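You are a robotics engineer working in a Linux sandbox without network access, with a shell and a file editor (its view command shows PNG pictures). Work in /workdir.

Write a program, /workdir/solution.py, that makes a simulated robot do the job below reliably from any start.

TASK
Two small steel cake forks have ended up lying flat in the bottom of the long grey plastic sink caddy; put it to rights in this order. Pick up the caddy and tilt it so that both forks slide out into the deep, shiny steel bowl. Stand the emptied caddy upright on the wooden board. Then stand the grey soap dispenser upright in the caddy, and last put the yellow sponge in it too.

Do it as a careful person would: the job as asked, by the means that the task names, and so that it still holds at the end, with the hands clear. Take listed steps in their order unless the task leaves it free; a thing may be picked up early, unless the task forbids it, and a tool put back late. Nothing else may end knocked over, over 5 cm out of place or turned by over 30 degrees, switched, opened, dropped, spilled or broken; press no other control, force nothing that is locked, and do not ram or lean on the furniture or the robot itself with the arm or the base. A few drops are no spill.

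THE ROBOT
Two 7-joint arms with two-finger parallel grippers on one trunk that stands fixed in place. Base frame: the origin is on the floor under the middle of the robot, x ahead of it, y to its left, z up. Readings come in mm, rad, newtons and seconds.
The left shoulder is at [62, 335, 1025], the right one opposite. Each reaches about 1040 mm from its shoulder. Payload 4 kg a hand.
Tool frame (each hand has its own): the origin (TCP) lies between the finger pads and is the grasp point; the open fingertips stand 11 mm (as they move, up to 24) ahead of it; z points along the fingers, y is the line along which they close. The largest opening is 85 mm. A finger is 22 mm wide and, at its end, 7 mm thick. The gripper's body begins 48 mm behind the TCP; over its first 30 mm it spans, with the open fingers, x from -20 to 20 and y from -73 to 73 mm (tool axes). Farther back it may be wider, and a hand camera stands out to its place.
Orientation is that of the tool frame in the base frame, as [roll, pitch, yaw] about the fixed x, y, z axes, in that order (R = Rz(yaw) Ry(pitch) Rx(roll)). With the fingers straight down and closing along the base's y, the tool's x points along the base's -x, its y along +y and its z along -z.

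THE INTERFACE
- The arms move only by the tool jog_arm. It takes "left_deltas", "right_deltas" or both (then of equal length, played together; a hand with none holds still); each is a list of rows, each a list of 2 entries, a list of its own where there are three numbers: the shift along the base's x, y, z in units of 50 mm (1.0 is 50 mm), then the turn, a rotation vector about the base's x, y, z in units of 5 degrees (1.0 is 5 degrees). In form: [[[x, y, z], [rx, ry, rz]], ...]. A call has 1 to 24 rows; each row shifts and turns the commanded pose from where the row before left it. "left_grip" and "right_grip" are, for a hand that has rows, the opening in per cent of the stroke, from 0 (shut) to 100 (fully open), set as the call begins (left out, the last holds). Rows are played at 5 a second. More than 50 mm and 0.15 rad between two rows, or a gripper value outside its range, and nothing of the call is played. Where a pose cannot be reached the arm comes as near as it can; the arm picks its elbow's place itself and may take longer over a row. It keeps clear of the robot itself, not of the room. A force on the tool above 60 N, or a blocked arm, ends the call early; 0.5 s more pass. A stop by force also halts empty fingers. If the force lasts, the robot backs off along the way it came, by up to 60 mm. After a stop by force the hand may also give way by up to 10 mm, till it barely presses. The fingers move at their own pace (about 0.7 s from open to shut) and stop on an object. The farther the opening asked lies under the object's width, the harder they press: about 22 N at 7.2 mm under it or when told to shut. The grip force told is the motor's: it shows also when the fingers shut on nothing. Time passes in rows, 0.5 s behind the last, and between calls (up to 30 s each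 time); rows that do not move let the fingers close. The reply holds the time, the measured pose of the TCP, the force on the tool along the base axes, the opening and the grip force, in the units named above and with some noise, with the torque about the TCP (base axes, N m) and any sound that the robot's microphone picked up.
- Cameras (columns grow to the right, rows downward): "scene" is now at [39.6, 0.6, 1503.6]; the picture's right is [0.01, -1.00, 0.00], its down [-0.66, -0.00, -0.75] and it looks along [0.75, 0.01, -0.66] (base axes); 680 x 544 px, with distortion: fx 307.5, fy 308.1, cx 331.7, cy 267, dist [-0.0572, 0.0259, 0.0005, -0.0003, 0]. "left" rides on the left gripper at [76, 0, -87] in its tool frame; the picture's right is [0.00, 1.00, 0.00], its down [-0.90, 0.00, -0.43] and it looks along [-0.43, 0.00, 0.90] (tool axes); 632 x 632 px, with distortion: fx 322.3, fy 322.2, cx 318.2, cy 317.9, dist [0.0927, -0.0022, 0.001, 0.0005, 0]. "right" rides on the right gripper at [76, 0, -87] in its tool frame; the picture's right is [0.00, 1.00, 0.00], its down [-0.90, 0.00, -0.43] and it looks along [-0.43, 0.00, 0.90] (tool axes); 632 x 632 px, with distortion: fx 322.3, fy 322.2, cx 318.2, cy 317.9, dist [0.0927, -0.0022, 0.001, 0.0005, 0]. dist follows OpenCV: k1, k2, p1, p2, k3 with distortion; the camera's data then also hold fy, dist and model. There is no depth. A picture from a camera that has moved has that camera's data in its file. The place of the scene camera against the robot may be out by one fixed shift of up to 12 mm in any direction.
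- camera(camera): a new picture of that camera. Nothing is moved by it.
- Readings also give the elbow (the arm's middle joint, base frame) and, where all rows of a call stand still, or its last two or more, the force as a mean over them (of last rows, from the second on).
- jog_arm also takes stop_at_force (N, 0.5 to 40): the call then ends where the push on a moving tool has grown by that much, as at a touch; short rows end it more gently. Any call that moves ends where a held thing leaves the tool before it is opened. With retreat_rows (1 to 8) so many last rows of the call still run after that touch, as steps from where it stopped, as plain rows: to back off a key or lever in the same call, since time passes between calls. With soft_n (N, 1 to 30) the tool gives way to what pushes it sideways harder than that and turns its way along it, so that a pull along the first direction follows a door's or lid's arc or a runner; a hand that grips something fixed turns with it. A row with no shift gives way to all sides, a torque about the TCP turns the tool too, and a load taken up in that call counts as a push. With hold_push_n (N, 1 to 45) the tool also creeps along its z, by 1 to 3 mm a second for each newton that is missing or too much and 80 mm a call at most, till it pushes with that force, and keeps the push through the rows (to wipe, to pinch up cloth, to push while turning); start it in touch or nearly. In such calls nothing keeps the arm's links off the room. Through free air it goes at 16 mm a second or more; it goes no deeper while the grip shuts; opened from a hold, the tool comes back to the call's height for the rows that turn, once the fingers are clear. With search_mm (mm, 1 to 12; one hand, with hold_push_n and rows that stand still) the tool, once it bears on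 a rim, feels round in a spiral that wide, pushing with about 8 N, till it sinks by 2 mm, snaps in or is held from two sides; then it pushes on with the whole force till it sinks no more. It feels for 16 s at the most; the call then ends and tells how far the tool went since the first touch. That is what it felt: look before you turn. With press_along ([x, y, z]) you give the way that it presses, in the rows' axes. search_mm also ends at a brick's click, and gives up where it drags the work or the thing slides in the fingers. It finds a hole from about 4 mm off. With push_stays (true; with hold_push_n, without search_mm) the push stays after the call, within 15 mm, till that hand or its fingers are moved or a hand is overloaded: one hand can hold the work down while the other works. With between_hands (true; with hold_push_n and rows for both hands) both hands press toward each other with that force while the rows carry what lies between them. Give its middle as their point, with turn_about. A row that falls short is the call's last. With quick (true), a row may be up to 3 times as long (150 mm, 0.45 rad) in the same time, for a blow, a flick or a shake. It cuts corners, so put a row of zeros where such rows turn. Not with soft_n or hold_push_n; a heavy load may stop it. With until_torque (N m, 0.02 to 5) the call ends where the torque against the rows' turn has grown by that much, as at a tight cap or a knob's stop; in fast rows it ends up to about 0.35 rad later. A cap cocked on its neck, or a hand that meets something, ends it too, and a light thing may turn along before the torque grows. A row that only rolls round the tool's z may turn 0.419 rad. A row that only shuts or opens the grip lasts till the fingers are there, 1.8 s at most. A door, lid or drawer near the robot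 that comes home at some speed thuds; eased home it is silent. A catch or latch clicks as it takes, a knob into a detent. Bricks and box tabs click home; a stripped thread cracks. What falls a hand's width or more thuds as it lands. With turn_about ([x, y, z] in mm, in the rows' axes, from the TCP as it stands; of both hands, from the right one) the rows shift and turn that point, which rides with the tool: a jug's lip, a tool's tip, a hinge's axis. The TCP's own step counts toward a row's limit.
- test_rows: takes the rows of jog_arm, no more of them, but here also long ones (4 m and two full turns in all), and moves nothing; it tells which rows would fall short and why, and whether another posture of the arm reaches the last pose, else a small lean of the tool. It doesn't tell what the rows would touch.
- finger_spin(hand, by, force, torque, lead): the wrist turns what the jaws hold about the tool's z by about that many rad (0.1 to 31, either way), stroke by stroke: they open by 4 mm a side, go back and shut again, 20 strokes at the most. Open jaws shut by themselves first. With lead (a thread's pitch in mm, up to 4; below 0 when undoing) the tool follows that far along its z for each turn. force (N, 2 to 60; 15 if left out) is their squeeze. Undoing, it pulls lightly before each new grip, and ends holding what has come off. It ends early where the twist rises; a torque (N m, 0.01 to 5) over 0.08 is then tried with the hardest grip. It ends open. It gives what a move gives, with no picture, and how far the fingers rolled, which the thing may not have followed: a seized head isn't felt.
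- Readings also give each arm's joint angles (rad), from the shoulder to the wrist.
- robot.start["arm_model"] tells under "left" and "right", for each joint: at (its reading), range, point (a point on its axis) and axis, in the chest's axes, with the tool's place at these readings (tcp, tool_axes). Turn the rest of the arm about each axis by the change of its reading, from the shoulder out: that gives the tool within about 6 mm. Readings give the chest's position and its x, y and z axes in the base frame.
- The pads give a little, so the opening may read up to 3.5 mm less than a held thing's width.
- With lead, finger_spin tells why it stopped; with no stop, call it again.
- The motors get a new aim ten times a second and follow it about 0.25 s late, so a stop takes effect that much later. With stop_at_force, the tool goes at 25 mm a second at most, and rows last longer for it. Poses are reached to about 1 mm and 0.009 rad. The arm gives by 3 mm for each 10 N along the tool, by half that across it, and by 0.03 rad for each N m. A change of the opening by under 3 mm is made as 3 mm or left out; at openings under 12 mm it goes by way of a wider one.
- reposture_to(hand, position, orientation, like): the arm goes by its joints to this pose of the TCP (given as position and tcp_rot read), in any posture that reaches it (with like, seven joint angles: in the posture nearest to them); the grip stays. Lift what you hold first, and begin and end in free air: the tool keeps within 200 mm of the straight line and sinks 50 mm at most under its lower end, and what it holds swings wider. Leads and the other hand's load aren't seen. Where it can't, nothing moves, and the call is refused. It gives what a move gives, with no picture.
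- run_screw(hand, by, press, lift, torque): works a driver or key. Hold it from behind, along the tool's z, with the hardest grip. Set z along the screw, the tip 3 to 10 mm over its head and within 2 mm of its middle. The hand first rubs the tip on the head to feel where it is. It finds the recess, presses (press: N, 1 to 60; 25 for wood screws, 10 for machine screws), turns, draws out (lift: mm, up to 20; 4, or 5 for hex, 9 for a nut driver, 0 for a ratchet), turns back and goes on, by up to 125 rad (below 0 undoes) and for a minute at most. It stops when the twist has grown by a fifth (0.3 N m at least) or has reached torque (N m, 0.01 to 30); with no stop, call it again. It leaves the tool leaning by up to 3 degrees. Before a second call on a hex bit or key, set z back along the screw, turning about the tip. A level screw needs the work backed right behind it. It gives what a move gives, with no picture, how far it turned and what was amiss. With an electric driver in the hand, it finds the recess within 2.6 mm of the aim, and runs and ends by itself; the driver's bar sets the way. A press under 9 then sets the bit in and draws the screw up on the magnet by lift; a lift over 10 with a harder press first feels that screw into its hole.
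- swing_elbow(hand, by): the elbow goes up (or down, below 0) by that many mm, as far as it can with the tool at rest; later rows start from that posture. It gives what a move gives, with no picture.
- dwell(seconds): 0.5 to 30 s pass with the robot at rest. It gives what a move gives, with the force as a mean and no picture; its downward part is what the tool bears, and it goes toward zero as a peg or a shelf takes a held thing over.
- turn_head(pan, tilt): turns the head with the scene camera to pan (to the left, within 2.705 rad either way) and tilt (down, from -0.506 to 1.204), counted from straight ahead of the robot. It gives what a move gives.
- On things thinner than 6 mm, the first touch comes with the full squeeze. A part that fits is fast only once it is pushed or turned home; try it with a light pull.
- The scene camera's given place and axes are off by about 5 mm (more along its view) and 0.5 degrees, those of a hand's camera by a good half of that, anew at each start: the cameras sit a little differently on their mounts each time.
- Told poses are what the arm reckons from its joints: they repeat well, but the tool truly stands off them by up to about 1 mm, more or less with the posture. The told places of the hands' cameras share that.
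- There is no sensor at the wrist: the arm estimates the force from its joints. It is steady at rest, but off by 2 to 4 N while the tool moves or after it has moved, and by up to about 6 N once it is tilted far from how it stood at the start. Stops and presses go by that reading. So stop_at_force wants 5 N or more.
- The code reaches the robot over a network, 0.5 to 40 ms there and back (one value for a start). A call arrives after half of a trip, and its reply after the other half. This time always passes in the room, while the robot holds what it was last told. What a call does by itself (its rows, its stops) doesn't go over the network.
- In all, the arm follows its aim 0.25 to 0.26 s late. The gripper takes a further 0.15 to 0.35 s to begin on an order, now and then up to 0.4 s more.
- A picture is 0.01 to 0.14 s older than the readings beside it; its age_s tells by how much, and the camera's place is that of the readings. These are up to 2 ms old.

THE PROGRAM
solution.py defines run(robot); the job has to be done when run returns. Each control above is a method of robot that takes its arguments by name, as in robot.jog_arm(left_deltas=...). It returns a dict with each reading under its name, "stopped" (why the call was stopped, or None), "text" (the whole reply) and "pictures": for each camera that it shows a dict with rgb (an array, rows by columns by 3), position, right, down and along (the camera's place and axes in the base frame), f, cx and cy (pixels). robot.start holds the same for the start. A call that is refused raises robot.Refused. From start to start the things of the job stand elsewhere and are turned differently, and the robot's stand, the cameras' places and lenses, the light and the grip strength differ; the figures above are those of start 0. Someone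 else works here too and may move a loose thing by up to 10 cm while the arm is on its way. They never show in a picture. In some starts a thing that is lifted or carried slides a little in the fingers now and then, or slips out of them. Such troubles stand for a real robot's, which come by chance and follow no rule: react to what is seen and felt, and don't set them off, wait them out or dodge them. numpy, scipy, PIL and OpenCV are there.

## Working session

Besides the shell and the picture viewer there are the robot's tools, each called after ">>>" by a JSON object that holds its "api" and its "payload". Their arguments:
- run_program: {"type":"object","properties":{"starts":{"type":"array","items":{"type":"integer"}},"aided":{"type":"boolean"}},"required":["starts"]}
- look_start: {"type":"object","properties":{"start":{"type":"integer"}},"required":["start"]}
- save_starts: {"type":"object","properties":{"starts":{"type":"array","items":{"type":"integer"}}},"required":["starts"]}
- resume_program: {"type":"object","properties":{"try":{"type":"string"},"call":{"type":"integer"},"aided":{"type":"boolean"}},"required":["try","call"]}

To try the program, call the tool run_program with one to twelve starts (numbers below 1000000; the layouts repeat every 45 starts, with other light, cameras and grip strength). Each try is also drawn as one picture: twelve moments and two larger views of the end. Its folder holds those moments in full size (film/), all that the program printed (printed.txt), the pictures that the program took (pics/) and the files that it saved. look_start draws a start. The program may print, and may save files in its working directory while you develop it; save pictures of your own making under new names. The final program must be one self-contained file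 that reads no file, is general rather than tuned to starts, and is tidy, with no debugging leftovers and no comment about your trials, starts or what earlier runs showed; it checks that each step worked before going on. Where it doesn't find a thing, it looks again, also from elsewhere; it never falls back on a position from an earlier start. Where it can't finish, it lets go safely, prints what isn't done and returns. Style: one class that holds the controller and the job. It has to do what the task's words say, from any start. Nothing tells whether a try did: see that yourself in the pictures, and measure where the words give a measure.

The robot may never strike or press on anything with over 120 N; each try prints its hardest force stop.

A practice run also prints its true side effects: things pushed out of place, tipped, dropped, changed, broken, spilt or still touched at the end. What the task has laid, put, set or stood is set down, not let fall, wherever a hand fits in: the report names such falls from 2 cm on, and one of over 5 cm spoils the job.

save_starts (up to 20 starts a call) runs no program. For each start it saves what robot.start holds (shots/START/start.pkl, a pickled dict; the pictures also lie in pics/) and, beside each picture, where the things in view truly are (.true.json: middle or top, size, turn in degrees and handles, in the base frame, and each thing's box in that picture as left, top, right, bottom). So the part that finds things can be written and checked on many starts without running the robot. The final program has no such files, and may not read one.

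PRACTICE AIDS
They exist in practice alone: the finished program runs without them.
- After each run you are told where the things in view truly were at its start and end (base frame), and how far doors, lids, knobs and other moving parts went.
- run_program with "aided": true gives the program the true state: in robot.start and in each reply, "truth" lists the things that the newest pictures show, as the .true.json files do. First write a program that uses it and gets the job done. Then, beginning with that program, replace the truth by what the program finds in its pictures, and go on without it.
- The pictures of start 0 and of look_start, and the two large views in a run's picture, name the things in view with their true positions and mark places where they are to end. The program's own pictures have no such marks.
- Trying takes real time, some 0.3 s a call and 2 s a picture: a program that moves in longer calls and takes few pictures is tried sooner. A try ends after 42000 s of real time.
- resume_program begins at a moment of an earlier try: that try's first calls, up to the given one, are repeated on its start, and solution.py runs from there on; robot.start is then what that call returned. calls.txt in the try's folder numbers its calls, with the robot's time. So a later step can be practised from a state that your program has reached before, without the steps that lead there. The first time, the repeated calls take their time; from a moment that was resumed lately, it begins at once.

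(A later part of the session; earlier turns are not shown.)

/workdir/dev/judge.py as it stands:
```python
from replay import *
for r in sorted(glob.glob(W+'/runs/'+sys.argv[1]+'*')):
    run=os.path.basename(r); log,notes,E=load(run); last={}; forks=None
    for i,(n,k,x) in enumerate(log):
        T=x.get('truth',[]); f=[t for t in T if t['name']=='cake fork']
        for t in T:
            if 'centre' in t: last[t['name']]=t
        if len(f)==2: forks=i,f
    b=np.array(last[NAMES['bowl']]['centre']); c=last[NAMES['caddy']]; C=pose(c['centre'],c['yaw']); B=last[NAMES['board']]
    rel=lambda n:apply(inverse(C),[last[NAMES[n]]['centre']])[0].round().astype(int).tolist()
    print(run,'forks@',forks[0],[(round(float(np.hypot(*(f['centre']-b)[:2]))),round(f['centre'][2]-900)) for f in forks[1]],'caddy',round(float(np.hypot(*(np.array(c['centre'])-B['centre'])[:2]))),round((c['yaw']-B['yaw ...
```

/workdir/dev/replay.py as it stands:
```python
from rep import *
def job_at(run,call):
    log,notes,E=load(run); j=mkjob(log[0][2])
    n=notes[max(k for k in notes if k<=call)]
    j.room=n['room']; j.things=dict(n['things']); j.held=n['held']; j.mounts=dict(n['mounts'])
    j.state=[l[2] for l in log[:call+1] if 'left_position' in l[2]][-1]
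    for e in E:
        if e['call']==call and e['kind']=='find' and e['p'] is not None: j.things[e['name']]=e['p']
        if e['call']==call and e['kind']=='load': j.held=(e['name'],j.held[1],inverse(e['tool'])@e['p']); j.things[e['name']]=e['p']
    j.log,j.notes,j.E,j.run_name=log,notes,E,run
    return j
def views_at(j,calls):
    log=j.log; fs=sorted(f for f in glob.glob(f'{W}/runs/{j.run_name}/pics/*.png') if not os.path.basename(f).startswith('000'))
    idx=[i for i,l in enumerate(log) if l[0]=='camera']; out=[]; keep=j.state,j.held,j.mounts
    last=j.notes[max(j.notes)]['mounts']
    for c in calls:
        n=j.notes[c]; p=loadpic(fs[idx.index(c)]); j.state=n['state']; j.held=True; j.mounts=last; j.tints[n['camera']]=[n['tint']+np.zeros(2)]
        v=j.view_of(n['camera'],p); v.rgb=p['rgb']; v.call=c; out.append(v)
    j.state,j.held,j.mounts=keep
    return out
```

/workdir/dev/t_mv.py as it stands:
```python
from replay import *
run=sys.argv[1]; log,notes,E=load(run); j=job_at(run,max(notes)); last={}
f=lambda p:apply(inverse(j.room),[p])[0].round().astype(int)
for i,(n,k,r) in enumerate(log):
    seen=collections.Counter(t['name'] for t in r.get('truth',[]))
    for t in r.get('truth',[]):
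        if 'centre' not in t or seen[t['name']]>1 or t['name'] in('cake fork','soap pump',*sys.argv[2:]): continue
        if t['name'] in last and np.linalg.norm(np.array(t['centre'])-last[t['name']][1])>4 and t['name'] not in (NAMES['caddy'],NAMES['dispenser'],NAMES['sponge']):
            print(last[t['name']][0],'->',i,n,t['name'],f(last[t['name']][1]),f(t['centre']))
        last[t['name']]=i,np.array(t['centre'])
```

>>> {"api": "run_program", "payload": {"starts": [92,93,94,96,97,98,99,101,102,103], "aided": true}}

```text
start 92: the program ran to its end; ended at 301 s after 163 calls; force stops 0; side effects: none; picture: runs/019_start92/film.png
truly, at the start (base frame, mm): sink caddy middle [774.0, 16.0, 927.0], turned -132.0 degrees; small steel mixing bowl middle [652.0, 134.0, 956.0], turned -130.0 degrees; cake fork middle [784.0, 6.0, 907.0], turned -132.0 degrees; cake fork middle [763.0, 25.0, 907.0], turned -132.0 degrees; sandwich board middle [622.0, -232.0, 906.0], turned 128.0 degrees; washing-up liquid dispenser middle [889.0, 386.0, 962.0], turned 139.0 degrees; sink caddy top [774.0, 16.0, 906.0], turned -132.0 degrees; dish sponge middle [827.0, -191.0, 915.0]
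truly, at the end (base frame, mm): sink caddy middle [622.0, -230.0, 939.0], turned 128.0 degrees; small steel mixing bowl middle [652.0, 134.0, 956.0], turned -130.0 degrees; cake fork middle [626.0, 97.0, 966.0], turned 74.0 degrees; cake fork middle [633.0, 172.0, 964.0], turned -62.0 degrees; sandwich board middle [622.0, -232.0, 906.0], turned 128.0 degrees; washing-up liquid dispenser middle [584.0, -184.0, 980.0], turned 124.0 degrees; sink caddy top [622.0, -230.0, 918.0], turned 128.0 degrees; dish sponge middle [638.0, -253.0, 933.0]; blue dish cloth middle [252.0, 560.0, 916.0], its own corners [[170.0, 519.0, 901.0], [274.0, 482.0, 902.0], [371.0, 554.0, 901.0], [201.0, 667.0, 924.0]], 51% lying open; soap pump middle [596.0, -175.0, 1072.0], slid to -0.0 (shut 0.0, open 14.0); water glass middle [580.0, -452.0, 963.0], turned -20.0 degrees; black patterned coffee cup middle [378.0, -641.0, 931.0], turned -26.0 degrees; tap spout middle [674.0, 533.0, 1117.0], turned to 0.0 degrees (shut -35.0, open 50.0); glass water jug middle [573.0, -579.0, 1008.0], turned -155.0 degrees; black patterned coffee saucer middle [370.0, -638.0, 908.0], turned -45.0 degrees
truly, parts that move: tap spout turns from -35 (shut) to 50 (open) degrees: 0 at the start, 0 to 0 on the way, 0 at the end; kitchen tap lever turns from 0 (shut) to 48 (open) degrees: -0 at the start, -0 to -0 on the way, -0 at the end; soap pump slides from 0 (shut) to 14 (open) mm: -0 at the start, -0 to -0 on the way, -0 at the end; corner drawer slides from 0 (shut) to 379 (open) mm: 0 at the start, 0 to 0 on the way, 0 at the end

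start 93: the program ran to its end; ended at 257 s after 146 calls; force stops 0; side effects: none; picture: runs/019_start93/film.png
truly, at the start (base frame, mm): sink caddy middle [485.0, -639.0, 927.0], turned 109.0 degrees; small steel mixing bowl middle [453.0, -415.0, 956.0], turned -175.0 degrees; cake fork middle [472.0, -644.0, 907.0], turned 109.0 degrees; cake fork middle [498.0, -634.0, 907.0], turned 109.0 degrees; sandwich board middle [168.0, -570.0, 906.0], turned -3.0 degrees; washing-up liquid dispenser middle [863.0, -289.0, 962.0], turned -98.0 degrees; sink caddy top [485.0, -639.0, 906.0], turned 109.0 degrees; dish sponge middle [350.0, -720.0, 915.0]; hob spark button middle [455.0, 375.0, 964.0], slid to -0.0 (shut 0.0, open 3.0); front left hob knob middle [535.0, 375.0, 970.0], turned to 0.0 degrees (shut 0.0, open 160.0); blue dish cloth middle [474.0, 217.0, 916.0], its own corners [[387.0, 247.0, 901.0], [435.0, 147.0, 902.0], [554.0, 129.0, 901.0], [514.0, 329.0, 924.0]], 51% lying open; steel soup pot lid middle [555.0, 555.0, 1089.0], turned -90.0 degrees; back left hob knob middle [620.0, 375.0, 970.0], turned to 0.0 degrees (shut 0.0, open 160.0); steel soup pot middle [555.0, 555.0, 1027.0], turned -90.0 degrees; front right hob knob middle [705.0, 375.0, 970.0], turned to 0.0 degrees (shut 0.0, open 160.0); hob drawer middle [576.0, 379.0, 764.0], slid to 0.0 (shut 0.0, open 379.0)
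truly, at the end (base frame, mm): sink caddy middle [170.0, -572.0, 939.0], turned -3.0 degrees; small steel mixing bowl middle [453.0, -415.0, 956.0], turned -175.0 degrees; cake fork middle [420.0, -451.0, 967.0], turned 43.0 degrees; cake fork middle [432.0, -420.0, 956.0], turned -22.0 degrees; sandwich board middle [168.0, -570.0, 906.0], turned -3.0 degrees; washing-up liquid dispenser middle [119.0, -574.0, 980.0], turned 103.0 degrees; sink caddy top [170.0, -572.0, 918.0], turned -3.0 degrees; dish sponge middle [221.0, -570.0, 933.0]; hob spark button middle [455.0, 375.0, 964.0], slid to -0.0 (shut 0.0, open 3.0); steel soup pot lid middle [555.0, 555.0, 1089.0], turned -90.0 degrees; soap pump middle [133.0, -570.0, 1072.0], slid to -0.0 (shut 0.0, open 14.0); steel soup pot middle [555.0, 555.0, 1027.0], turned -90.0 degrees; back left hob knob middle [620.0, 375.0, 970.0], turned to 0.0 degrees (shut 0.0, open 160.0); blue dish cloth middle [474.0, 217.0, 916.0], its own corners [[387.0, 247.0, 901.0], [435.0, 147.0, 902.0], [554.0, 129.0, 901.0], [514.0, 329.0, 924.0]], 51% lying open; front right hob knob middle [705.0, 375.0, 970.0], turned to 0.0 degrees (shut 0.0, open 160.0)
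truly, parts that move: hob spark button slides from 0 (shut) to 3 (open) mm: -0 at the start, -0 to -0 on the way, -0 at the end; front left hob knob turns from 0 (shut) to 160 (open) degrees: 0 at the start, 0 to 0 on the way, 0 at the end; back left hob knob turns from 0 (shut) to 160 (open) degrees: 0 at the start, 0 to 0 on the way, 0 at the end; front right hob knob turns from 0 (shut) to 160 (open) degrees: 0 at the start, 0 to 0 on the way, 0 at the end; hob drawer slides from 0 (shut) to 379 (open) mm: 0 at the start, 0 to 0 on the way, 0 at the end; tap spout turns from -35 (shut) to 50 (open) degrees: 0 at the start, 0 to 0 on the way, 0 at the end; kitchen tap lever turns from 0 (shut) to 48 (open) degrees: -0 at the start, -0 to -0 on the way, -0 at the end; soap pump slides from 0 (shut) to 14 (open) mm: -0 at the start, -0 to -0 on the way, -0 at the end

start 94: the program ran to its end; ended at 307 s after 199 calls; force stops 0; side effects: none; picture: runs/019_start94/film.png
truly, at the start (base frame, mm): sink caddy middle [516.0, -615.0, 927.0], turned -107.0 degrees; small steel mixing bowl middle [517.0, -387.0, 956.0], turned 137.0 degrees; cake fork middle [529.0, -619.0, 907.0], turned -107.0 degrees; sandwich board middle [246.0, -617.0, 906.0], turned 175.0 degrees; washing-up liquid dispenser middle [868.0, -244.0, 963.0], turned -46.0 degrees; dish sponge middle [400.0, -720.0, 915.0]; hob spark button middle [505.0, 375.0, 964.0], slid to -0.0 (shut 0.0, open 3.0); front left hob knob middle [585.0, 375.0, 970.0], turned to 0.0 degrees (shut 0.0, open 160.0); blue dish cloth middle [524.0, 217.0, 916.0], its own corners [[437.0, 247.0, 901.0], [485.0, 147.0, 902.0], [604.0, 129.0, 901.0], [564.0, 329.0, 924.0]], 51% lying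 open; steel soup pot lid middle [605.0, 555.0, 1089.0], turned -90.0 degrees; back left hob knob middle [670.0, 375.0, 970.0], turned to 0.0 degrees (shut 0.0, open 160.0); steel soup pot middle [605.0, 555.0, 1027.0], turned -90.0 degrees; front right hob knob middle [755.0, 375.0, 970.0], turned to 0.0 degrees (shut 0.0, open 160.0); hob drawer middle [626.0, 379.0, 764.0], slid to 0.0 (shut 0.0, open 379.0)
truly, at the end (base frame, mm): sink caddy middle [239.0, -618.0, 939.0], turned -7.0 degrees; small steel mixing bowl middle [570.0, -444.0, 956.0], turned 143.0 degrees; cake fork middle [444.0, -275.0, 903.0], turned 58.0 degrees; cake fork middle [508.0, -308.0, 901.0], turned 140.0 degrees; sandwich board middle [246.0, -617.0, 906.0], turned 175.0 degrees; washing-up liquid dispenser middle [178.0, -615.0, 980.0], turned -58.0 degrees; sink caddy top [239.0, -618.0, 918.0], turned -7.0 degrees; dish sponge middle [280.0, -625.0, 933.0]; hob spark button middle [505.0, 375.0, 964.0], slid to -0.0 (shut 0.0, open 3.0); soap pump middle [166.0, -623.0, 1072.0], slid to -0.0 (shut 0.0, open 14.0); front left hob knob middle [585.0, 375.0, 970.0], turned to 0.0 degrees (shut 0.0, open 160.0); steel soup pot lid middle [605.0, 555.0, 1089.0], turned -90.0 degrees; steel soup pot middle [605.0, 555.0, 1027.0], turned -90.0 degrees; blue dish cloth middle [524.0, 217.0, 916.0], its own corners [[437.0, 247.0, 901.0], [485.0, 147.0, 902.0], [604.0, 129.0, 901.0], [564.0, 329.0, 924.0]], 51% lying open; back left hob knob middle [670.0, 375.0, 970.0], turned to 0.0 degrees (shut 0.0, open 160.0)
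truly, parts that move: hob spark button slides from 0 (shut) to 3 (open) mm: -0 at the start, -0 to -0 on the way, -0 at the end; front left hob knob turns from 0 (shut) to 160 (open) degrees: 0 at the start, 0 to 0 on the way, 0 at the end; back left hob knob turns from 0 (shut) to 160 (open) degrees: 0 at the start, 0 to 0 on the way, 0 at the end; front right hob knob turns from 0 (shut) to 160 (open) degrees: 0 at the start, 0 to 0 on the way, 0 at the end; hob drawer slides from 0 (shut) to 379 (open) mm: 0 at the start, 0 to 0 on the way, 0 at the end; glass wall cupboard door turns from 0 (shut) to 92 (open) degrees: 0 at the start, 0 to 0 on the way, 0 at the end; soap pump slides from 0 (shut) to 14 (open) mm: -0 at the start, -0 to -0 on the way, -0 at the end; tap spout turns from -35 (shut) to 50 (open) degrees: 0 at the start, 0 to 0 on the way, 0 at the end

start 96: the program ran to its end; ended at 259 s after 146 calls; force stops 0; side effects: none; picture: runs/019_start96/film.png
truly, at the start (base frame, mm): sink caddy middle [561.0, -605.0, 927.0], turned -168.0 degrees; small steel mixing bowl middle [600.0, -402.0, 956.0], turned -90.0 degrees; cake fork middle [564.0, -619.0, 907.0], turned -168.0 degrees; cake fork middle [558.0, -591.0, 907.0], turned -168.0 degrees; sandwich board middle [303.0, -590.0, 906.0], turned 120.0 degrees; washing-up liquid dispenser middle [960.0, -271.0, 962.0], turned 147.0 degrees; dish sponge middle [450.0, -720.0, 915.0]; hob spark button middle [555.0, 375.0, 964.0], slid to -0.0 (shut 0.0, open 3.0); front left hob knob middle [635.0, 375.0, 970.0], turned to 0.0 degrees (shut 0.0, open 160.0); blue dish cloth middle [574.0, 217.0, 916.0], its own corners [[487.0, 247.0, 901.0], [535.0, 147.0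, 902.0], [654.0, 129.0, 901.0], [614.0, 329.0, 924.0]], 51% lying open; steel soup pot lid middle [655.0, 555.0, 1089.0], turned -90.0 degrees; steel soup pot middle [655.0, 555.0, 1027.0], turned -90.0 degrees; back left hob knob middle [720.0, 375.0, 970.0], turned to 0.0 degrees (shut 0.0, open 160.0)
truly, at the end (base frame, mm): sink caddy middle [299.0, -587.0, 939.0], turned 120.0 degrees; small steel mixing bowl middle [600.0, -402.0, 956.0], turned -90.0 degrees; cake fork middle [609.0, -412.0, 951.0], turned 132.0 degrees; cake fork middle [564.0, -411.0, 961.0], turned -18.0 degrees; sandwich board middle [303.0, -590.0, 906.0], turned 120.0 degrees; washing-up liquid dispenser middle [327.0, -635.0, 980.0], turned 31.0 degrees; sink caddy top [299.0, -587.0, 918.0], turned 120.0 degrees; dish sponge middle [283.0, -564.0, 933.0]; soap pump middle [335.0, -648.0, 1072.0], slid to -0.0 (shut 0.0, open 14.0); front left hob knob middle [635.0, 375.0, 970.0], turned to 0.0 degrees (shut 0.0, open 160.0); blue dish cloth middle [574.0, 217.0, 916.0], its own corners [[487.0, 247.0, 901.0], [535.0, 147.0, 902.0], [654.0, 129.0, 901.0], [614.0, 329.0, 924.0]], 51% lying open; steel soup pot middle [655.0, 555.0, 1027.0], turned -90.0 degrees; back left hob knob middle [720.0, 375.0, 970.0], turned to 0.0 degrees (shut 0.0, open 160.0)
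truly, parts that move: hob spark button slides from 0 (shut) to 3 (open) mm: -0 at the start, -0 to -0 on the way, -0 at the end; front left hob knob turns from 0 (shut) to 160 (open) degrees: 0 at the start, 0 to 0 on the way, 0 at the end; back left hob knob turns from 0 (shut) to 160 (open) degrees: 0 at the start, 0 to 0 on the way, 0 at the end; tap spout turns from -35 (shut) to 50 (open) degrees: 0 at the start, 0 to 0 on the way, 0 at the end; soap pump slides from 0 (shut) to 14 (open) mm: -0 at the start, -0 to -0 on the way, -0 at the end; kitchen tap lever turns from 0 (shut) to 48 (open) degrees: -0 at the start, -0 to -0 on the way, -0 at the end; corner drawer slides from 0 (shut) to 379 (open) mm: 0 at the start, 0 to 0 on the way, 0 at the end

start 97: the program ran to its end; ended at 285 s after 153 calls; force stops 0; side effects: none; picture: runs/019_start97/film.png
truly, at the start (base frame, mm): sink caddy middle [810.0, 0.0, 927.0], turned -143.0 degrees; small steel mixing bowl middle [649.0, 134.0, 956.0], turned 14.0 degrees; cake fork middle [819.0, -11.0, 907.0], turned -143.0 degrees; cake fork middle [802.0, 11.0, 907.0], turned -143.0 degrees; sandwich board middle [651.0, -249.0, 906.0], turned -123.0 degrees; washing-up liquid dispenser middle [805.0, 247.0, 962.0], turned -98.0 degrees; sink caddy top [810.0, 0.0, 906.0], turned -143.0 degrees; dish sponge middle [827.0, -191.0, 915.0]
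truly, at the end (base frame, mm): sink caddy middle [650.0, -247.0, 939.0], turned -123.0 degrees; small steel mixing bowl middle [649.0, 134.0, 956.0], turned 14.0 degrees; cake fork middle [631.0, 125.0, 954.0], turned 56.0 degrees; cake fork middle [629.0, 88.0, 967.0], turned 73.0 degrees; sandwich board middle [651.0, -249.0, 906.0], turned -123.0 degrees; washing-up liquid dispenser middle [619.0, -296.0, 980.0], turned -121.0 degrees; sink caddy top [650.0, -247.0, 918.0], turned -123.0 degrees; dish sponge middle [668.0, -223.0, 933.0]; soap pump middle [606.0, -288.0, 1072.0], slid to -0.0 (shut 0.0, open 14.0); blue dish cloth middle [252.0, 559.0, 916.0], its own corners [[170.0, 519.0, 901.0], [274.0, 482.0, 902.0], [372.0, 554.0, 901.0], [201.0, 667.0, 924.0]], 51% lying open; water glass middle [580.0, -453.0, 963.0], turned -20.0 degrees; black patterned coffee cup middle [377.0, -641.0, 931.0], turned -26.0 degrees; tap spout middle [675.0, 533.0, 1117.0], turned to 0.0 degrees (shut -35.0, open 50.0); glass water jug middle [572.0, -580.0, 1008.0], turned -155.0 degrees; black patterned coffee saucer middle [370.0, -638.0, 908.0], turned -45.0 degrees
truly, parts that move: tap spout turns from -35 (shut) to 50 (open) degrees: 0 at the start, 0 to 0 on the way, 0 at the end; kitchen tap lever turns from 0 (shut) to 48 (open) degrees: -0 at the start, -0 to -0 on the way, -0 at the end; soap pump slides from 0 (shut) to 14 (open) mm: -0 at the start, -0 to -0 on the way, -0 at the end; corner drawer slides from 0 (shut) to 379 (open) mm: 0 at the start, 0 to 0 on the way, 0 at the end

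start 98: the program ran to its end; ended at 302 s after 158 calls; force stops 0; side effects: none; picture: runs/019_start98/film.png
truly, at the start (base frame, mm): sink caddy middle [887.0, -65.0, 927.0], turned 5.0 degrees; small steel mixing bowl middle [681.0, 117.0, 956.0], turned 40.0 degrees; cake fork middle [885.0, -51.0, 907.0], turned 5.0 degrees; cake fork middle [888.0, -79.0, 907.0], turned 5.0 degrees; sandwich board middle [647.0, -233.0, 906.0], turned 66.0 degrees; washing-up liquid dispenser middle [841.0, 416.0, 963.0], turned -124.0 degrees; sink caddy top [887.0, -65.0, 906.0], turned 5.0 degrees; dish sponge middle [827.0, -191.0, 915.0]
truly, at the end (base frame, mm): sink caddy middle [648.0, -242.0, 939.0], turned -84.0 degrees; small steel mixing bowl middle [681.0, 117.0, 956.0], turned 40.0 degrees; cake fork middle [672.0, 100.0, 952.0], turned -137.0 degrees; cake fork middle [658.0, 115.0, 953.0], turned -140.0 degrees; sandwich board middle [647.0, -233.0, 906.0], turned 66.0 degrees; washing-up liquid dispenser middle [643.0, -186.0, 980.0], turned 178.0 degrees; dish sponge middle [651.0, -279.0, 933.0]; blue dish cloth middle [252.0, 559.0, 916.0], its own corners [[170.0, 519.0, 901.0], [274.0, 482.0, 902.0], [372.0, 554.0, 901.0], [201.0, 667.0, 924.0]], 51% lying open; water glass middle [580.0, -453.0, 963.0], turned -20.0 degrees; black patterned coffee cup middle [377.0, -641.0, 931.0], turned -26.0 degrees; soap pump middle [644.0, -171.0, 1072.0], slid to -0.0 (shut 0.0, open 14.0); tap spout middle [675.0, 533.0, 1117.0], turned to 0.0 degrees (shut -35.0, open 50.0); glass water jug middle [572.0, -580.0, 1008.0], turned -155.0 degrees; black patterned coffee saucer middle [370.0, -638.0, 908.0], turned -45.0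 degrees
truly, parts that move: tap spout turns from -35 (shut) to 50 (open) degrees: 0 at the start, 0 to 0 on the way, 0 at the end; soap pump slides from 0 (shut) to 14 (open) mm: -0 at the start, -0 to -0 on the way, -0 at the end; kitchen tap lever turns from 0 (shut) to 48 (open) degrees: -0 at the start, -0 to -0 on the way, -0 at the end; corner drawer slides from 0 (shut) to 379 (open) mm: 0 at the start, 0 to 0 on the way, 0 at the end; glass wall cupboard door turns from 0 (shut) to 92 (open) degrees: 0 at the start, 0 to 0 on the way, 0 at the end; plate wall cupboard door turns from 0 (shut) to 92 (open) degrees: 0 at the start, 0 to 0 on the way, 0 at the end; spice wall cupboard door turns from 0 (shut) to 92 (open) degrees: 0 at the start, 0 to 0 on the way, 0 at the end

start 99: the program ran to its end; ended at 283 s after 152 calls; force stops 0; side effects: none; picture: runs/019_start99/film.png
truly, at the start (base frame, mm): sink caddy middle [874.0, 3.0, 927.0], turned 146.0 degrees; small steel mixing bowl middle [635.0, 126.0, 956.0], turned 132.0 degrees; cake fork middle [866.0, -9.0, 907.0], turned 146.0 degrees; cake fork middle [882.0, 15.0, 907.0], turned 146.0 degrees; sandwich board middle [622.0, -198.0, 906.0], turned 67.0 degrees; washing-up liquid dispenser middle [875.0, 434.0, 963.0], turned 23.0 degrees; sink caddy top [874.0, 3.0, 906.0], turned 146.0 degrees; dish sponge middle [827.0, -191.0, 915.0]
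truly, at the end (base frame, mm): sink caddy middle [620.0, -190.0, 939.0], turned 96.0 degrees; small steel mixing bowl middle [635.0, 126.0, 956.0], turned 132.0 degrees; cake fork middle [658.0, 155.0, 962.0], turned -107.0 degrees; cake fork middle [626.0, 137.0, 953.0], turned -67.0 degrees; sandwich board middle [622.0, -198.0, 906.0], turned 67.0 degrees; washing-up liquid dispenser middle [626.0, -246.0, 980.0], turned -6.0 degrees; sink caddy top [620.0, -190.0, 918.0], turned 96.0 degrees; dish sponge middle [615.0, -154.0, 933.0]; soap pump middle [625.0, -261.0, 1072.0], slid to -0.0 (shut 0.0, open 14.0); blue dish cloth middle [252.0, 559.0, 916.0], its own corners [[170.0, 519.0, 901.0], [274.0, 482.0, 902.0], [372.0, 554.0, 901.0], [201.0, 667.0, 924.0]], 51% lying open; water glass middle [580.0, -453.0, 963.0], turned -20.0 degrees; black patterned coffee cup middle [377.0, -641.0, 931.0], turned -26.0 degrees; tap spout middle [675.0, 533.0, 1117.0], turned to 0.0 degrees (shut -35.0, open 50.0); glass water jug middle [572.0, -580.0, 1008.0], turned -155.0 degrees; black patterned coffee saucer middle [370.0, -638.0, 908.0], turned -45.0 degrees
truly, parts that move: tap spout turns from -35 (shut) to 50 (open) degrees: 0 at the start, 0 to 0 on the way, 0 at the end; kitchen tap lever turns from 0 (shut) to 48 (open) degrees: -0 at the start, -0 to -0 on the way, -0 at the end; soap pump slides from 0 (shut) to 14 (open) mm: -0 at the start, -0 to -0 on the way, -0 at the end; corner drawer slides from 0 (shut) to 379 (open) mm: 0 at the start, 0 to 0 on the way, 0 at the end

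start 101: the program ran to its end; ended at 306 s after 165 calls; force stops 0; side effects: none; picture: runs/019_start101/film.png
truly, at the start (base frame, mm): sink caddy middle [747.0, -10.0, 927.0], turned 45.0 degrees; small steel mixing bowl middle [651.0, 95.0, 956.0], turned -51.0 degrees; cake fork middle [737.0, 0.0, 907.0], turned 45.0 degrees; cake fork middle [757.0, -20.0, 907.0], turned 45.0 degrees; sandwich board middle [599.0, -235.0, 906.0], turned 137.0 degrees; washing-up liquid dispenser middle [880.0, 441.0, 963.0], turned -104.0 degrees; sink caddy top [747.0, -10.0, 906.0], turned 45.0 degrees; dish sponge middle [827.0, -191.0, 915.0]
truly, at the end (base frame, mm): sink caddy middle [605.0, -242.0, 939.0], turned -44.0 degrees; small steel mixing bowl middle [651.0, 95.0, 956.0], turned -51.0 degrees; cake fork middle [628.0, 53.0, 967.0], turned -148.0 degrees; cake fork middle [639.0, 88.0, 952.0], turned -147.0 degrees; sandwich board middle [599.0, -235.0, 906.0], turned 137.0 degrees; washing-up liquid dispenser middle [562.0, -202.0, 980.0], turned -149.0 degrees; sink caddy top [605.0, -242.0, 918.0], turned -44.0 degrees; dish sponge middle [629.0, -270.0, 933.0]; soap pump middle [554.0, -189.0, 1072.0], slid to -0.0 (shut 0.0, open 14.0); blue dish cloth middle [252.0, 559.0, 916.0], its own corners [[170.0, 519.0, 901.0], [274.0, 482.0, 902.0], [372.0, 554.0, 901.0], [201.0, 667.0, 924.0]], 51% lying open; water glass middle [580.0, -453.0, 963.0], turned -20.0 degrees; black patterned coffee cup middle [377.0, -641.0, 931.0], turned -26.0 degrees; tap spout middle [675.0, 533.0, 1117.0], turned to 0.0 degrees (shut -35.0, open 50.0); glass water jug middle [572.0, -580.0, 1008.0], turned -155.0 degrees; black patterned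 coffee saucer middle [370.0, -638.0, 908.0], turned -45.0 degrees
truly, parts that move: tap spout turns from -35 (shut) to 50 (open) degrees: 0 at the start, 0 to 0 on the way, 0 at the end; kitchen tap lever turns from 0 (shut) to 48 (open) degrees: -0 at the start, -0 to -0 on the way, -0 at the end; soap pump slides from 0 (shut) to 14 (open) mm: -0 at the start, -0 to -0 on the way, -0 at the end; corner drawer slides from 0 (shut) to 379 (open) mm: 0 at the start, 0 to 0 on the way, 0 at the end

start 102: the program ran to its end; ended at 310 s after 162 calls; force stops 0; side effects: none; picture: runs/019_start102/film.png
truly, at the start (base frame, mm): sink caddy middle [738.0, -66.0, 927.0], turned 50.0 degrees; small steel mixing bowl middle [635.0, 104.0, 956.0], turned -36.0 degrees; cake fork middle [727.0, -57.0, 907.0], turned 50.0 degrees; cake fork middle [749.0, -75.0, 907.0], turned 50.0 degrees; sandwich board middle [547.0, -268.0, 906.0], turned -124.0 degrees; washing-up liquid dispenser middle [843.0, 310.0, 962.0], turned -180.0 degrees; sink caddy top [738.0, -66.0, 906.0], turned 50.0 degrees; dish sponge middle [827.0, -191.0, 915.0]
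truly, at the end (base frame, mm): sink caddy middle [541.0, -273.0, 939.0], turned -124.0 degrees; small steel mixing bowl middle [635.0, 104.0, 956.0], turned -36.0 degrees; cake fork middle [627.0, 92.0, 952.0], turned -128.0 degrees; cake fork middle [591.0, 75.0, 968.0], turned -155.0 degrees; sandwich board middle [547.0, -268.0, 906.0], turned -124.0 degrees; washing-up liquid dispenser middle [576.0, -229.0, 980.0], turned 146.0 degrees; sink caddy top [541.0, -273.0, 918.0], turned -124.0 degrees; dish sponge middle [521.0, -304.0, 933.0]; soap pump middle [584.0, -216.0, 1072.0], slid to -0.0 (shut 0.0, open 14.0); blue dish cloth middle [252.0, 560.0, 916.0], its own corners [[170.0, 519.0, 901.0], [274.0, 482.0, 902.0], [371.0, 554.0, 901.0], [201.0, 667.0, 924.0]], 51% lying open; water glass middle [580.0, -452.0, 963.0], turned -20.0 degrees; black patterned coffee cup middle [378.0, -641.0, 931.0], turned -26.0 degrees; tap spout middle [674.0, 533.0, 1117.0], turned to 0.0 degrees (shut -35.0, open 50.0); glass water jug middle [573.0, -579.0, 1008.0], turned -155.0 degrees; black patterned coffee saucer middle [370.0, -638.0, 908.0], turned -45.0 degrees
truly, parts that move: tap spout turns from -35 (shut) to 50 (open) degrees: 0 at the start, 0 to 0 on the way, 0 at the end; soap pump slides from 0 (shut) to 14 (open) mm: -0 at the start, -0 to -0 on the way, -0 at the end; kitchen tap lever turns from 0 (shut) to 48 (open) degrees: -0 at the start, -0 to -0 on the way, -0 at the end; corner drawer slides from 0 (shut) to 379 (open) mm: 0 at the start, 0 to 0 on the way, 0 at the end; plate wall cupboard door turns from 0 (shut) to 92 (open) degrees: 0 at the start, 0 to 0 on the way, 0 at the end

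start 103: the program ran to its end; ended at 292 s after 156 calls; force stops 0; side effects: none; picture: runs/019_start103/film.png
truly, at the start (base frame, mm): sink caddy middle [817.0, -37.0, 927.0], turned 57.0 degrees; small steel mixing bowl middle [699.0, 120.0, 956.0], turned 82.0 degrees; cake fork middle [829.0, -45.0, 907.0], turned 57.0 degrees; sandwich board middle [623.0, -185.0, 906.0], turned -103.0 degrees; washing-up liquid dispenser middle [855.0, 472.0, 962.0], turned -172.0 degrees; sink caddy top [817.0, -37.0, 906.0], turned 57.0 degrees; dish sponge middle [827.0, -191.0, 915.0]
truly, at the end (base frame, mm): sink caddy middle [626.0, -184.0, 939.0], turned 78.0 degrees; small steel mixing bowl middle [699.0, 120.0, 956.0], turned 82.0 degrees; cake fork middle [700.0, 134.0, 952.0], turned 61.0 degrees; cake fork middle [688.0, 167.0, 968.0], turned 107.0 degrees; sandwich board middle [623.0, -185.0, 906.0], turned -103.0 degrees; washing-up liquid dispenser middle [617.0, -238.0, 980.0], turned 76.0 degrees; sink caddy top [626.0, -184.0, 918.0], turned 78.0 degrees; dish sponge middle [635.0, -153.0, 933.0]; blue dish cloth middle [252.0, 559.0, 916.0], its own corners [[170.0, 519.0, 901.0], [274.0, 482.0, 902.0], [372.0, 554.0, 901.0], [201.0, 667.0, 924.0]], 51% lying open; soap pump middle [632.0, -242.0, 1072.0], slid to -0.0 (shut 0.0, open 14.0); water glass middle [580.0, -453.0, 963.0], turned -20.0 degrees; black patterned coffee cup middle [377.0, -641.0, 931.0], turned -26.0 degrees; tap spout middle [675.0, 533.0, 1117.0], turned to 0.0 degrees (shut -35.0, open 50.0); glass water jug middle [572.0, -580.0, 1008.0], turned -155.0 degrees; black patterned coffee saucer middle [370.0, -638.0, 908.0], turned -45.0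 degrees
truly, parts that move: tap spout turns from -35 (shut) to 50 (open) degrees: 0 at the start, 0 to 0 on the way, 0 at the end; kitchen tap lever turns from 0 (shut) to 48 (open) degrees: -0 at the start, -0 to -0 on the way, -0 at the end; soap pump slides from 0 (shut) to 14 (open) mm: -0 at the start, -0 to -0 on the way, -0 at the end; corner drawer slides from 0 (shut) to 379 (open) mm: 0 at the start, 0 to 0 on the way, 0 at the end
```

```bash
cd /workdir/dev; export OMP_NUM_THREADS=1; python judge.py 019; python t_mv.py 019_start94 | cut -c1-200 | head -50; python rep.py 019_start94 all | cut -c1-160 | sed -n 1,70p
```

```text
019_start101 forks@ 165 [(48, 67), (14, 52)] caddy 9 -1 0 disp [-59, -1, 41] 0 sponge [37, -3, -6]
019_start102 forks@ 162 [(14, 52), (53, 68)] caddy 8 0 0 disp [-56, 4, 41] 0 sponge [37, 1, -6]
019_start103 forks@ 156 [(14, 52), (48, 68)] caddy 3 1 0 disp [-55, -2, 41] 0 sponge [32, -2, -6]
019_start92 forks@ 163 [(45, 66), (42, 64)] caddy 2 0 0 disp [60, 2, 41] 0 sponge [-28, 2, -6]
019_start93 forks@ 146 [(49, 67), (22, 56)] caddy 3 0 0 disp [-51, -5, 41] 0 sponge [51, 5, -6]
019_start94 forks@ 199 [(211, 3), (149, 1)] caddy 7 -2 0 disp [-61, -4, 41] 0 sponge [42, -2, -6]
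019_start96 forks@ 146 [(13, 51), (37, 61)] caddy 5 0 0 disp [-56, 0, 41] 0 sponge [28, 2, -6]
019_start97 forks@ 153 [(20, 54), (50, 67)] caddy 2 0 0 disp [58, 1, 41] 0 sponge [-30, 2, -6]
019_start98 forks@ 158 [(19, 52), (23, 53)] caddy 9 30 0 disp [-56, 1, 41] 0 sponge [37, -1, -6]
019_start99 forks@ 152 [(37, 62), (14, 53)] caddy 8 29 0 disp [-56, 0, 41] 0 sponge [36, 1, -6]
12 -> 14 reposture_to blue patterned glass [ -60 -339  963] [-220 -339  963]
23 -> 24 reposture_to small steel mixing bowl [125  95 956] [180  36 956]
14 -> 24 reposture_to blue patterned glass [-220 -339  963] [ -60 -339  963]
97 -> 162 reposture_to blue patterned glass [ -60 -339  963] [-220 -339  963]
== 019_start94 cpu 63
  21 find    board     v5 s=0.77 err=[-2  0  0]
  21 find    caddy     v5 s=0.62 err=[-2  1  0]
  21 find    bowl      v5 s=0.86 err=[ 1 -2  0]
  21 find    dispenser v5 s=0.59 err=[-2  0  0]
  21 find    sponge    v5 s=0.78 err=[-1  1  0]
  21 options caddy n=9 30 right [59. 41. 43.] 15
  27 find    caddy     v1 s=0.66 err=[-1  1  0] before=[-2  1  0] chg=1
  29 find    caddy     v1 s=0.68 err=[-1  0  0] before=[-1  1  0] chg=0
  35 load    caddy     v3 w=6 good=[181 215 223] seen=317 tilt=1/4 err=[ 0 -1  0] before=[ 0 -1  0] chg=0
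  42 load    caddy     v3 w=6 good=[135 270 260] seen=238 tilt=84/84 err=[-11  -1  13] before=[-3 -2 -6] chg=21
  42 find    bowl      v3 s=0.38 MISS before=[-54  58   0]
  48 load    caddy     v3 w=6 good=[248 248 253] seen=480 tilt=88/88 err=[-11  -2  13] before=[-11  -2  13] chg=0
  48 forks   n=0
  55 load    caddy     v3 w=6 good=[284 293 288] seen=674 tilt=118/118 err=[ 6 -2  3] before=[-11  -2  13] chg=19
  55 forks   n=1
  63 load    caddy     v3 w=6 good=[335 295] seen=582 tilt=0/3 err=[ 3 -1  7] before=[ 3 -1  7] chg=0
  63 find    board     v3 s=0.78 err=[-1  1  0] before=[-2  0  0] chg=1
  67 lower   gap=-4.9 True
  78 find    board     v4 s=0.61 err=[-1  1  0] before=[-1  1  0] chg=1
  78 find    caddy     v4 s=0.73 err=[0 1 0] before=[6 2 0] chg=5
  78 find    bowl      v4 s=0.80 err=[ 0 -1  0] before=[-52  55   0] chg=77
  78 find    dispenser v4 s=0.52 err=[-3  0  0] before=[-2  0  0] chg=1
  78 find    sponge    v4 s=0.76 err=[-1  0  0] before=[-1  1  0] chg=1
  78 forks   n=0
  78 options sponge n=10 10 right [ 0.  0. 30.] 12
  78 options sponge n=21 6 right [ 0.  0. 30.] 24
  78 options dispenser n=33 14 right [ 0.  0. 72.] 60
  86 find    dispenser v1 s=0.62 err=[0 1 0] before=[-3  0  0] chg=3
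  88 find    dispenser v1 s=0.47 err=[2 2 0] before=[0 1 0] chg=2
  94 load    dispenser v3 w=55 good=[0] seen=0 tilt=0/0 err=[ 1 -1  2] before=[ 1 -1  2] chg=0
 101 load    dispenser v3 w=55 good=[0] seen=0 tilt=0/0 err=[ 2 -1  2] before=[ 2 -1  2] chg=0
 101 find    caddy     v3 s=0.57 err=[-1 -9  0] before=[0 1 0] chg=9
 107 load    dispenser v3 w=55 good=[0] seen=0 tilt=0/1 err=[ 1 -2  3] before=[ 1 -2  3] chg=0
 107 lower   gap=131.0 False
 113 load    dispenser v3 w=55 good=[0] seen=0 tilt=0/1 err=[ 1 -1  3] before=[ 1 -1  3] chg=0
 113 find    caddy     v3 s=0.61 err=[-1 -9  0] before=[-1 -9  0] chg=0
 119 load    dispenser v3 w=55 good=[0] seen=0 tilt=0/1 err=[ 1 -2  3] before=[ 1 -2  3] chg=0
 119 lower   gap=75.1 False
 125 load    dispenser v3 w=55 good=[0] seen=0 tilt=0/1 err=[ 1 -1  2] before=[ 1 -1  2] chg=0
 125 find    caddy     v3 s=0.62 err=[-1 -9  0] before=[-1 -9  0] chg=0
 131 load    dispenser v3 w=55 good=[0] seen=0 tilt=0/1 err=[ 2 -1  3] before=[ 2 -1  3] chg=0
 131 lower   gap=131.7 False
 137 load    dispenser v3 w=55 good=[0] seen=0 tilt=0/0 err=[ 2 -1  1] before=[ 2 -1  1] chg=0
 137 find    caddy     v3 s=0.62 err=[-1 -9  0] before=[-1 -9  0] chg=0
 143 load    dispenser v3 w=55 good=[0] seen=0 tilt=0/0 err=[ 2 -1  2] before=[ 2 -1  2] chg=0
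 143 lower   gap=74.0 False
 149 load    dispenser v3 w=55 good=[0] seen=0 tilt=0/0 err=[ 2 -1  1] before=[ 2 -1  1] chg=0
 149 find    caddy     v3 s=0.62 err=[-1 -9  0] before=[-1 -9  0] chg=0
 152 lower   gap=1.0 True
 167 find    board     v4 s=0.71 err=[-1  1  0] before=[-1  1  0] chg=0
 167 find    caddy     v4 s=0.70 err=[-1 -2  0] before=[-1 -9  0] chg=7
 167 find    bowl      v4 s=0.84 err=[ 0 -1  0] before=[ 0 -1  0] chg=0
 167 find    dispenser v4 s=0.64 err=[-1  2  0] before=[2 0 0] chg=3
 167 find    sponge    v4 s=0.75 err=[-1  0  0] before=[-1  0  0] chg=0
 167 options sponge n=21 4 right [ 0.  0. 30.] 12
 172 find    sponge    v1 s=0.85 err=[-1  0  0] before=[-1  0  0] chg=0
 174 find    sponge    v1 s=0.86 err=[-1  0  0] before=[-1  0  0] chg=0
 180 load    sponge    v3 w=35 good=[83 86 82] seen=97 tilt=0/None err=[-1  0 -2] before=[-1  0 -2] chg=0
 186 load    sponge    v3 w=35 good=[87 87 87] seen=93 tilt=0/None err=[ 0 -1 -2] before=[ 0 -1 -2] chg=0
 186 find    caddy     v3 s=0.70 err=[ 0 -2  0] before=[-1 -2  0] chg=1
 189 lower   gap=-5.7 True
 199 find    board     v4 s=0.74 err=[-1  1  0] before=[-1  1  0] chg=0
 199 find    caddy     v4 s=0.69 err=[0 0 0] before=[ 0 -2  0] chg=2
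 199 find    bowl      v4 s=0.84 err=[-1 -1  0] before=[ 0 -1  0] chg=1
 199 find    dispenser v4 s=0.57 err=[0 2 0] before=[0 2 0] chg=1
 199 find    sponge    v4 s=0.80 err=[-2  0  2] before=[-1  1  2] chg=1
```

View /workdir/runs/019_start94/film.png

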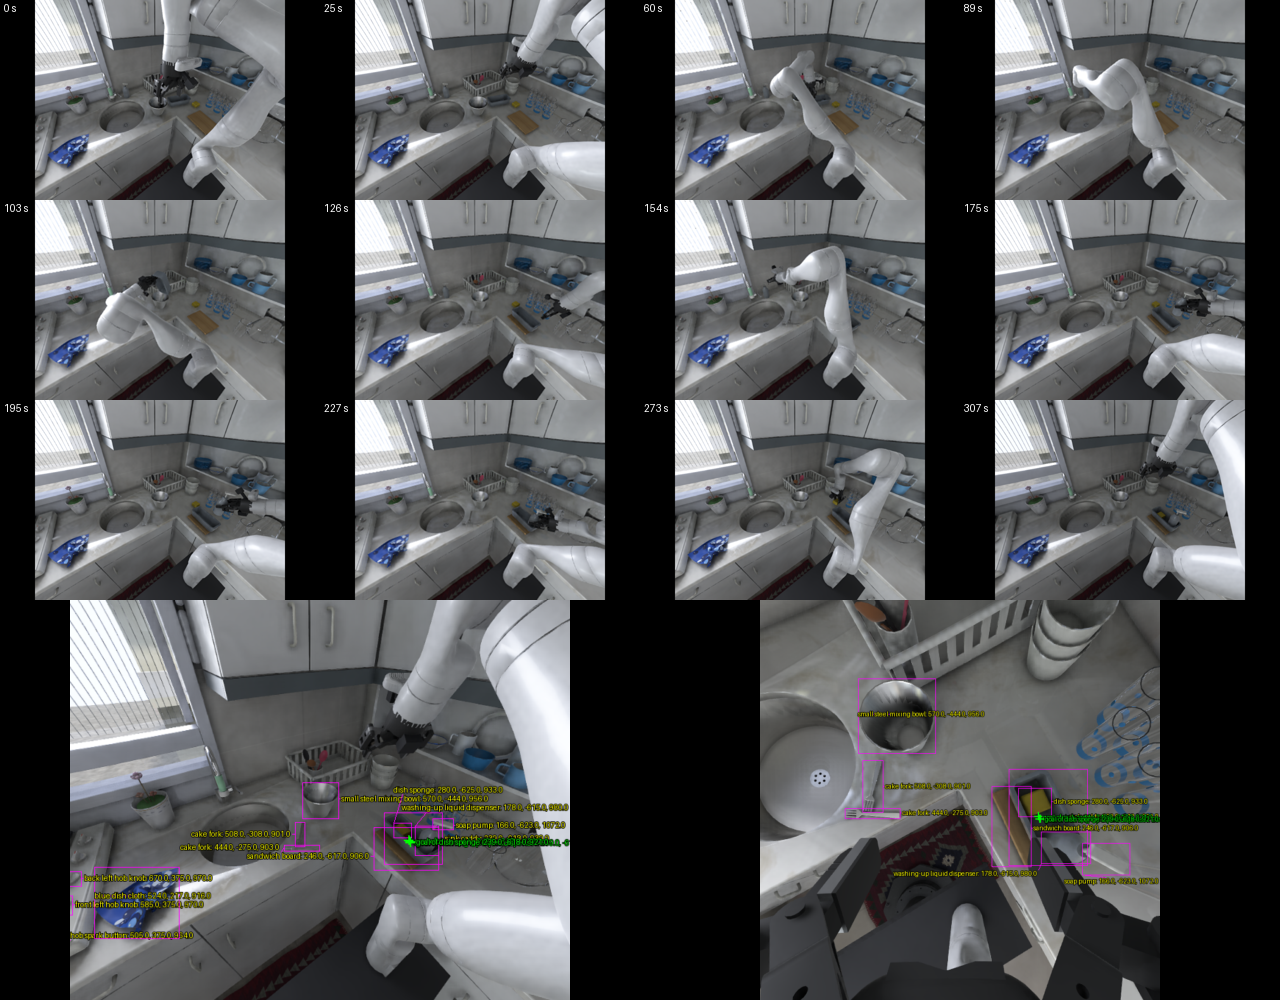

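```bash
cd /workdir/dev; export OMP_NUM_THREADS=1; cat > t_b94.py <<'E'
from replay import *
j=job_at('019_start94',42)
vs=views_at(j,[33,34,35,40,41,42])
ims=[cv2.resize(v.rgb,(500,450)) for v in vs]
cv2.imwrite(W+'/pics/z.png',np.vstack([np.hstack(ims[:3]),np.hstack(ims[3:])])[...,::-1])
for i in range(101,153):
    n,k,x=j.log[i]
    if n=='jog_arm':
        d=np.array(k['right_deltas']); print(i,len(d),(d[:,0].sum(0)*50).round(),{a:b for a,b in k.items() if 'deltas' not in a},np.round(x['right_position']),x['right_force'],str(x['stopped'])[:90])
E
python t_b94.py
```

```text
102 1 [-2. -9.  0.] {} [ 185. -622. 1122.] [-0.1, 1.4, -2.8] None
103 24 [  -1.    0. -120.] {'stop_at_force': 10} [ 184. -622. 1039.] [-0.9, 0.9, -1.4] stopped in row 19 (right hand): the force on the tool changed by as much as was asked; the
104 9 [-0. -0. 83.] {} [ 183. -623. 1121.] [-0.2, 0.7, -4.4] None
108 1 [0. 0. 0.] {} [ 184. -623. 1121.] [-0.1, 0.8, -4.3] None
109 1 [-0. -0.  0.] {} [ 184. -623. 1121.] [-0.1, 0.7, -4.3] None
110 3 [  0.   0. -56.] {} [ 184. -622. 1066.] [-0.1, 0.5, -2.3] None
114 1 [-3.  1.  0.] {} [ 180. -621. 1066.] [0.7, -0.8, -2.9] None
115 13 [  1.   0. -64.] {'stop_at_force': 10} [ 182. -621. 1039.] [-0.3, 0.7, -0.5] stopped in row 8 (right hand): the force on the tool changed by as much as was asked; the 
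116 3 [-0. -0. 27.] {} [ 180. -622. 1065.] [-0.6, -0.5, -4.8] None
120 1 [0. 0. 0.] {} [ 181. -622. 1065.] [-0.6, -0.4, -4.7] None
121 3 [-0. -0. 57.] {} [ 180. -622. 1123.] [-1.1, 0.0, -5.1] None
122 1 [ 4. -1. -1.] {} [ 184. -622. 1122.] [-0.7, -0.1, -3.4] None
126 1 [ 6. -5.  0.] {} [ 190. -627. 1122.] [-0.3, 1.0, -3.5] None
127 24 [  -0.   -0. -120.] {'stop_at_force': 10} [ 191. -627. 1039.] [-0.2, 1.0, -0.2] stopped in row 19 (right hand): the force on the tool changed by as much as was asked; the
128 9 [-1.  0. 83.] {} [ 190. -626. 1122.] [0.0, -0.2, -4.4] None
132 1 [0. 0. 0.] {} [ 190. -626. 1122.] [-0.2, 0.0, -4.3] None
133 1 [0. 0. 0.] {} [ 190. -626. 1122.] [-0.2, -0.1, -4.3] None
134 3 [ -5.   4. -57.] {} [ 185. -622. 1064.] [0.3, 1.1, -2.2] None
138 1 [-3. -5.  0.] {} [ 181. -627. 1065.] [-0.6, 0.4, -4.2] None
139 13 [  1.   1. -63.] {'stop_at_force': 10} [ 182. -626. 1040.] [-1.6, 0.3, -0.1] stopped in row 7 (right hand): the force on the tool changed by as much as was asked; the 
140 3 [-0. -1. 24.] {} [ 182. -627. 1064.] [-0.3, 0.3, -5.0] None
144 1 [0. 0. 0.] {} [ 182. -627. 1065.] [-0.4, 0.1, -5.2] None
145 3 [-0.  0. 58.] {} [ 181. -627. 1123.] [-0.9, 0.9, -4.8] None
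146 1 [ 3.  4. -1.] {} [ 185. -623. 1122.] [-1.4, -0.5, -3.8] None
150 1 [-4.  8.  0.] {} [ 181. -615. 1122.] [0.0, -0.9, -2.8] None
151 24 [  -0.   -0. -120.] {'stop_at_force': 10} [ 181. -616. 1001.] [-0.8, 0.8, -3.5] None
152 10 [ -0.   0. -19.] {'stop_at_force': 7} [ 181. -615.  991.] [0.2, -0.3, 0.0] stopped in row 8 (right hand): the force on the tool changed by as much as was asked; the 
```

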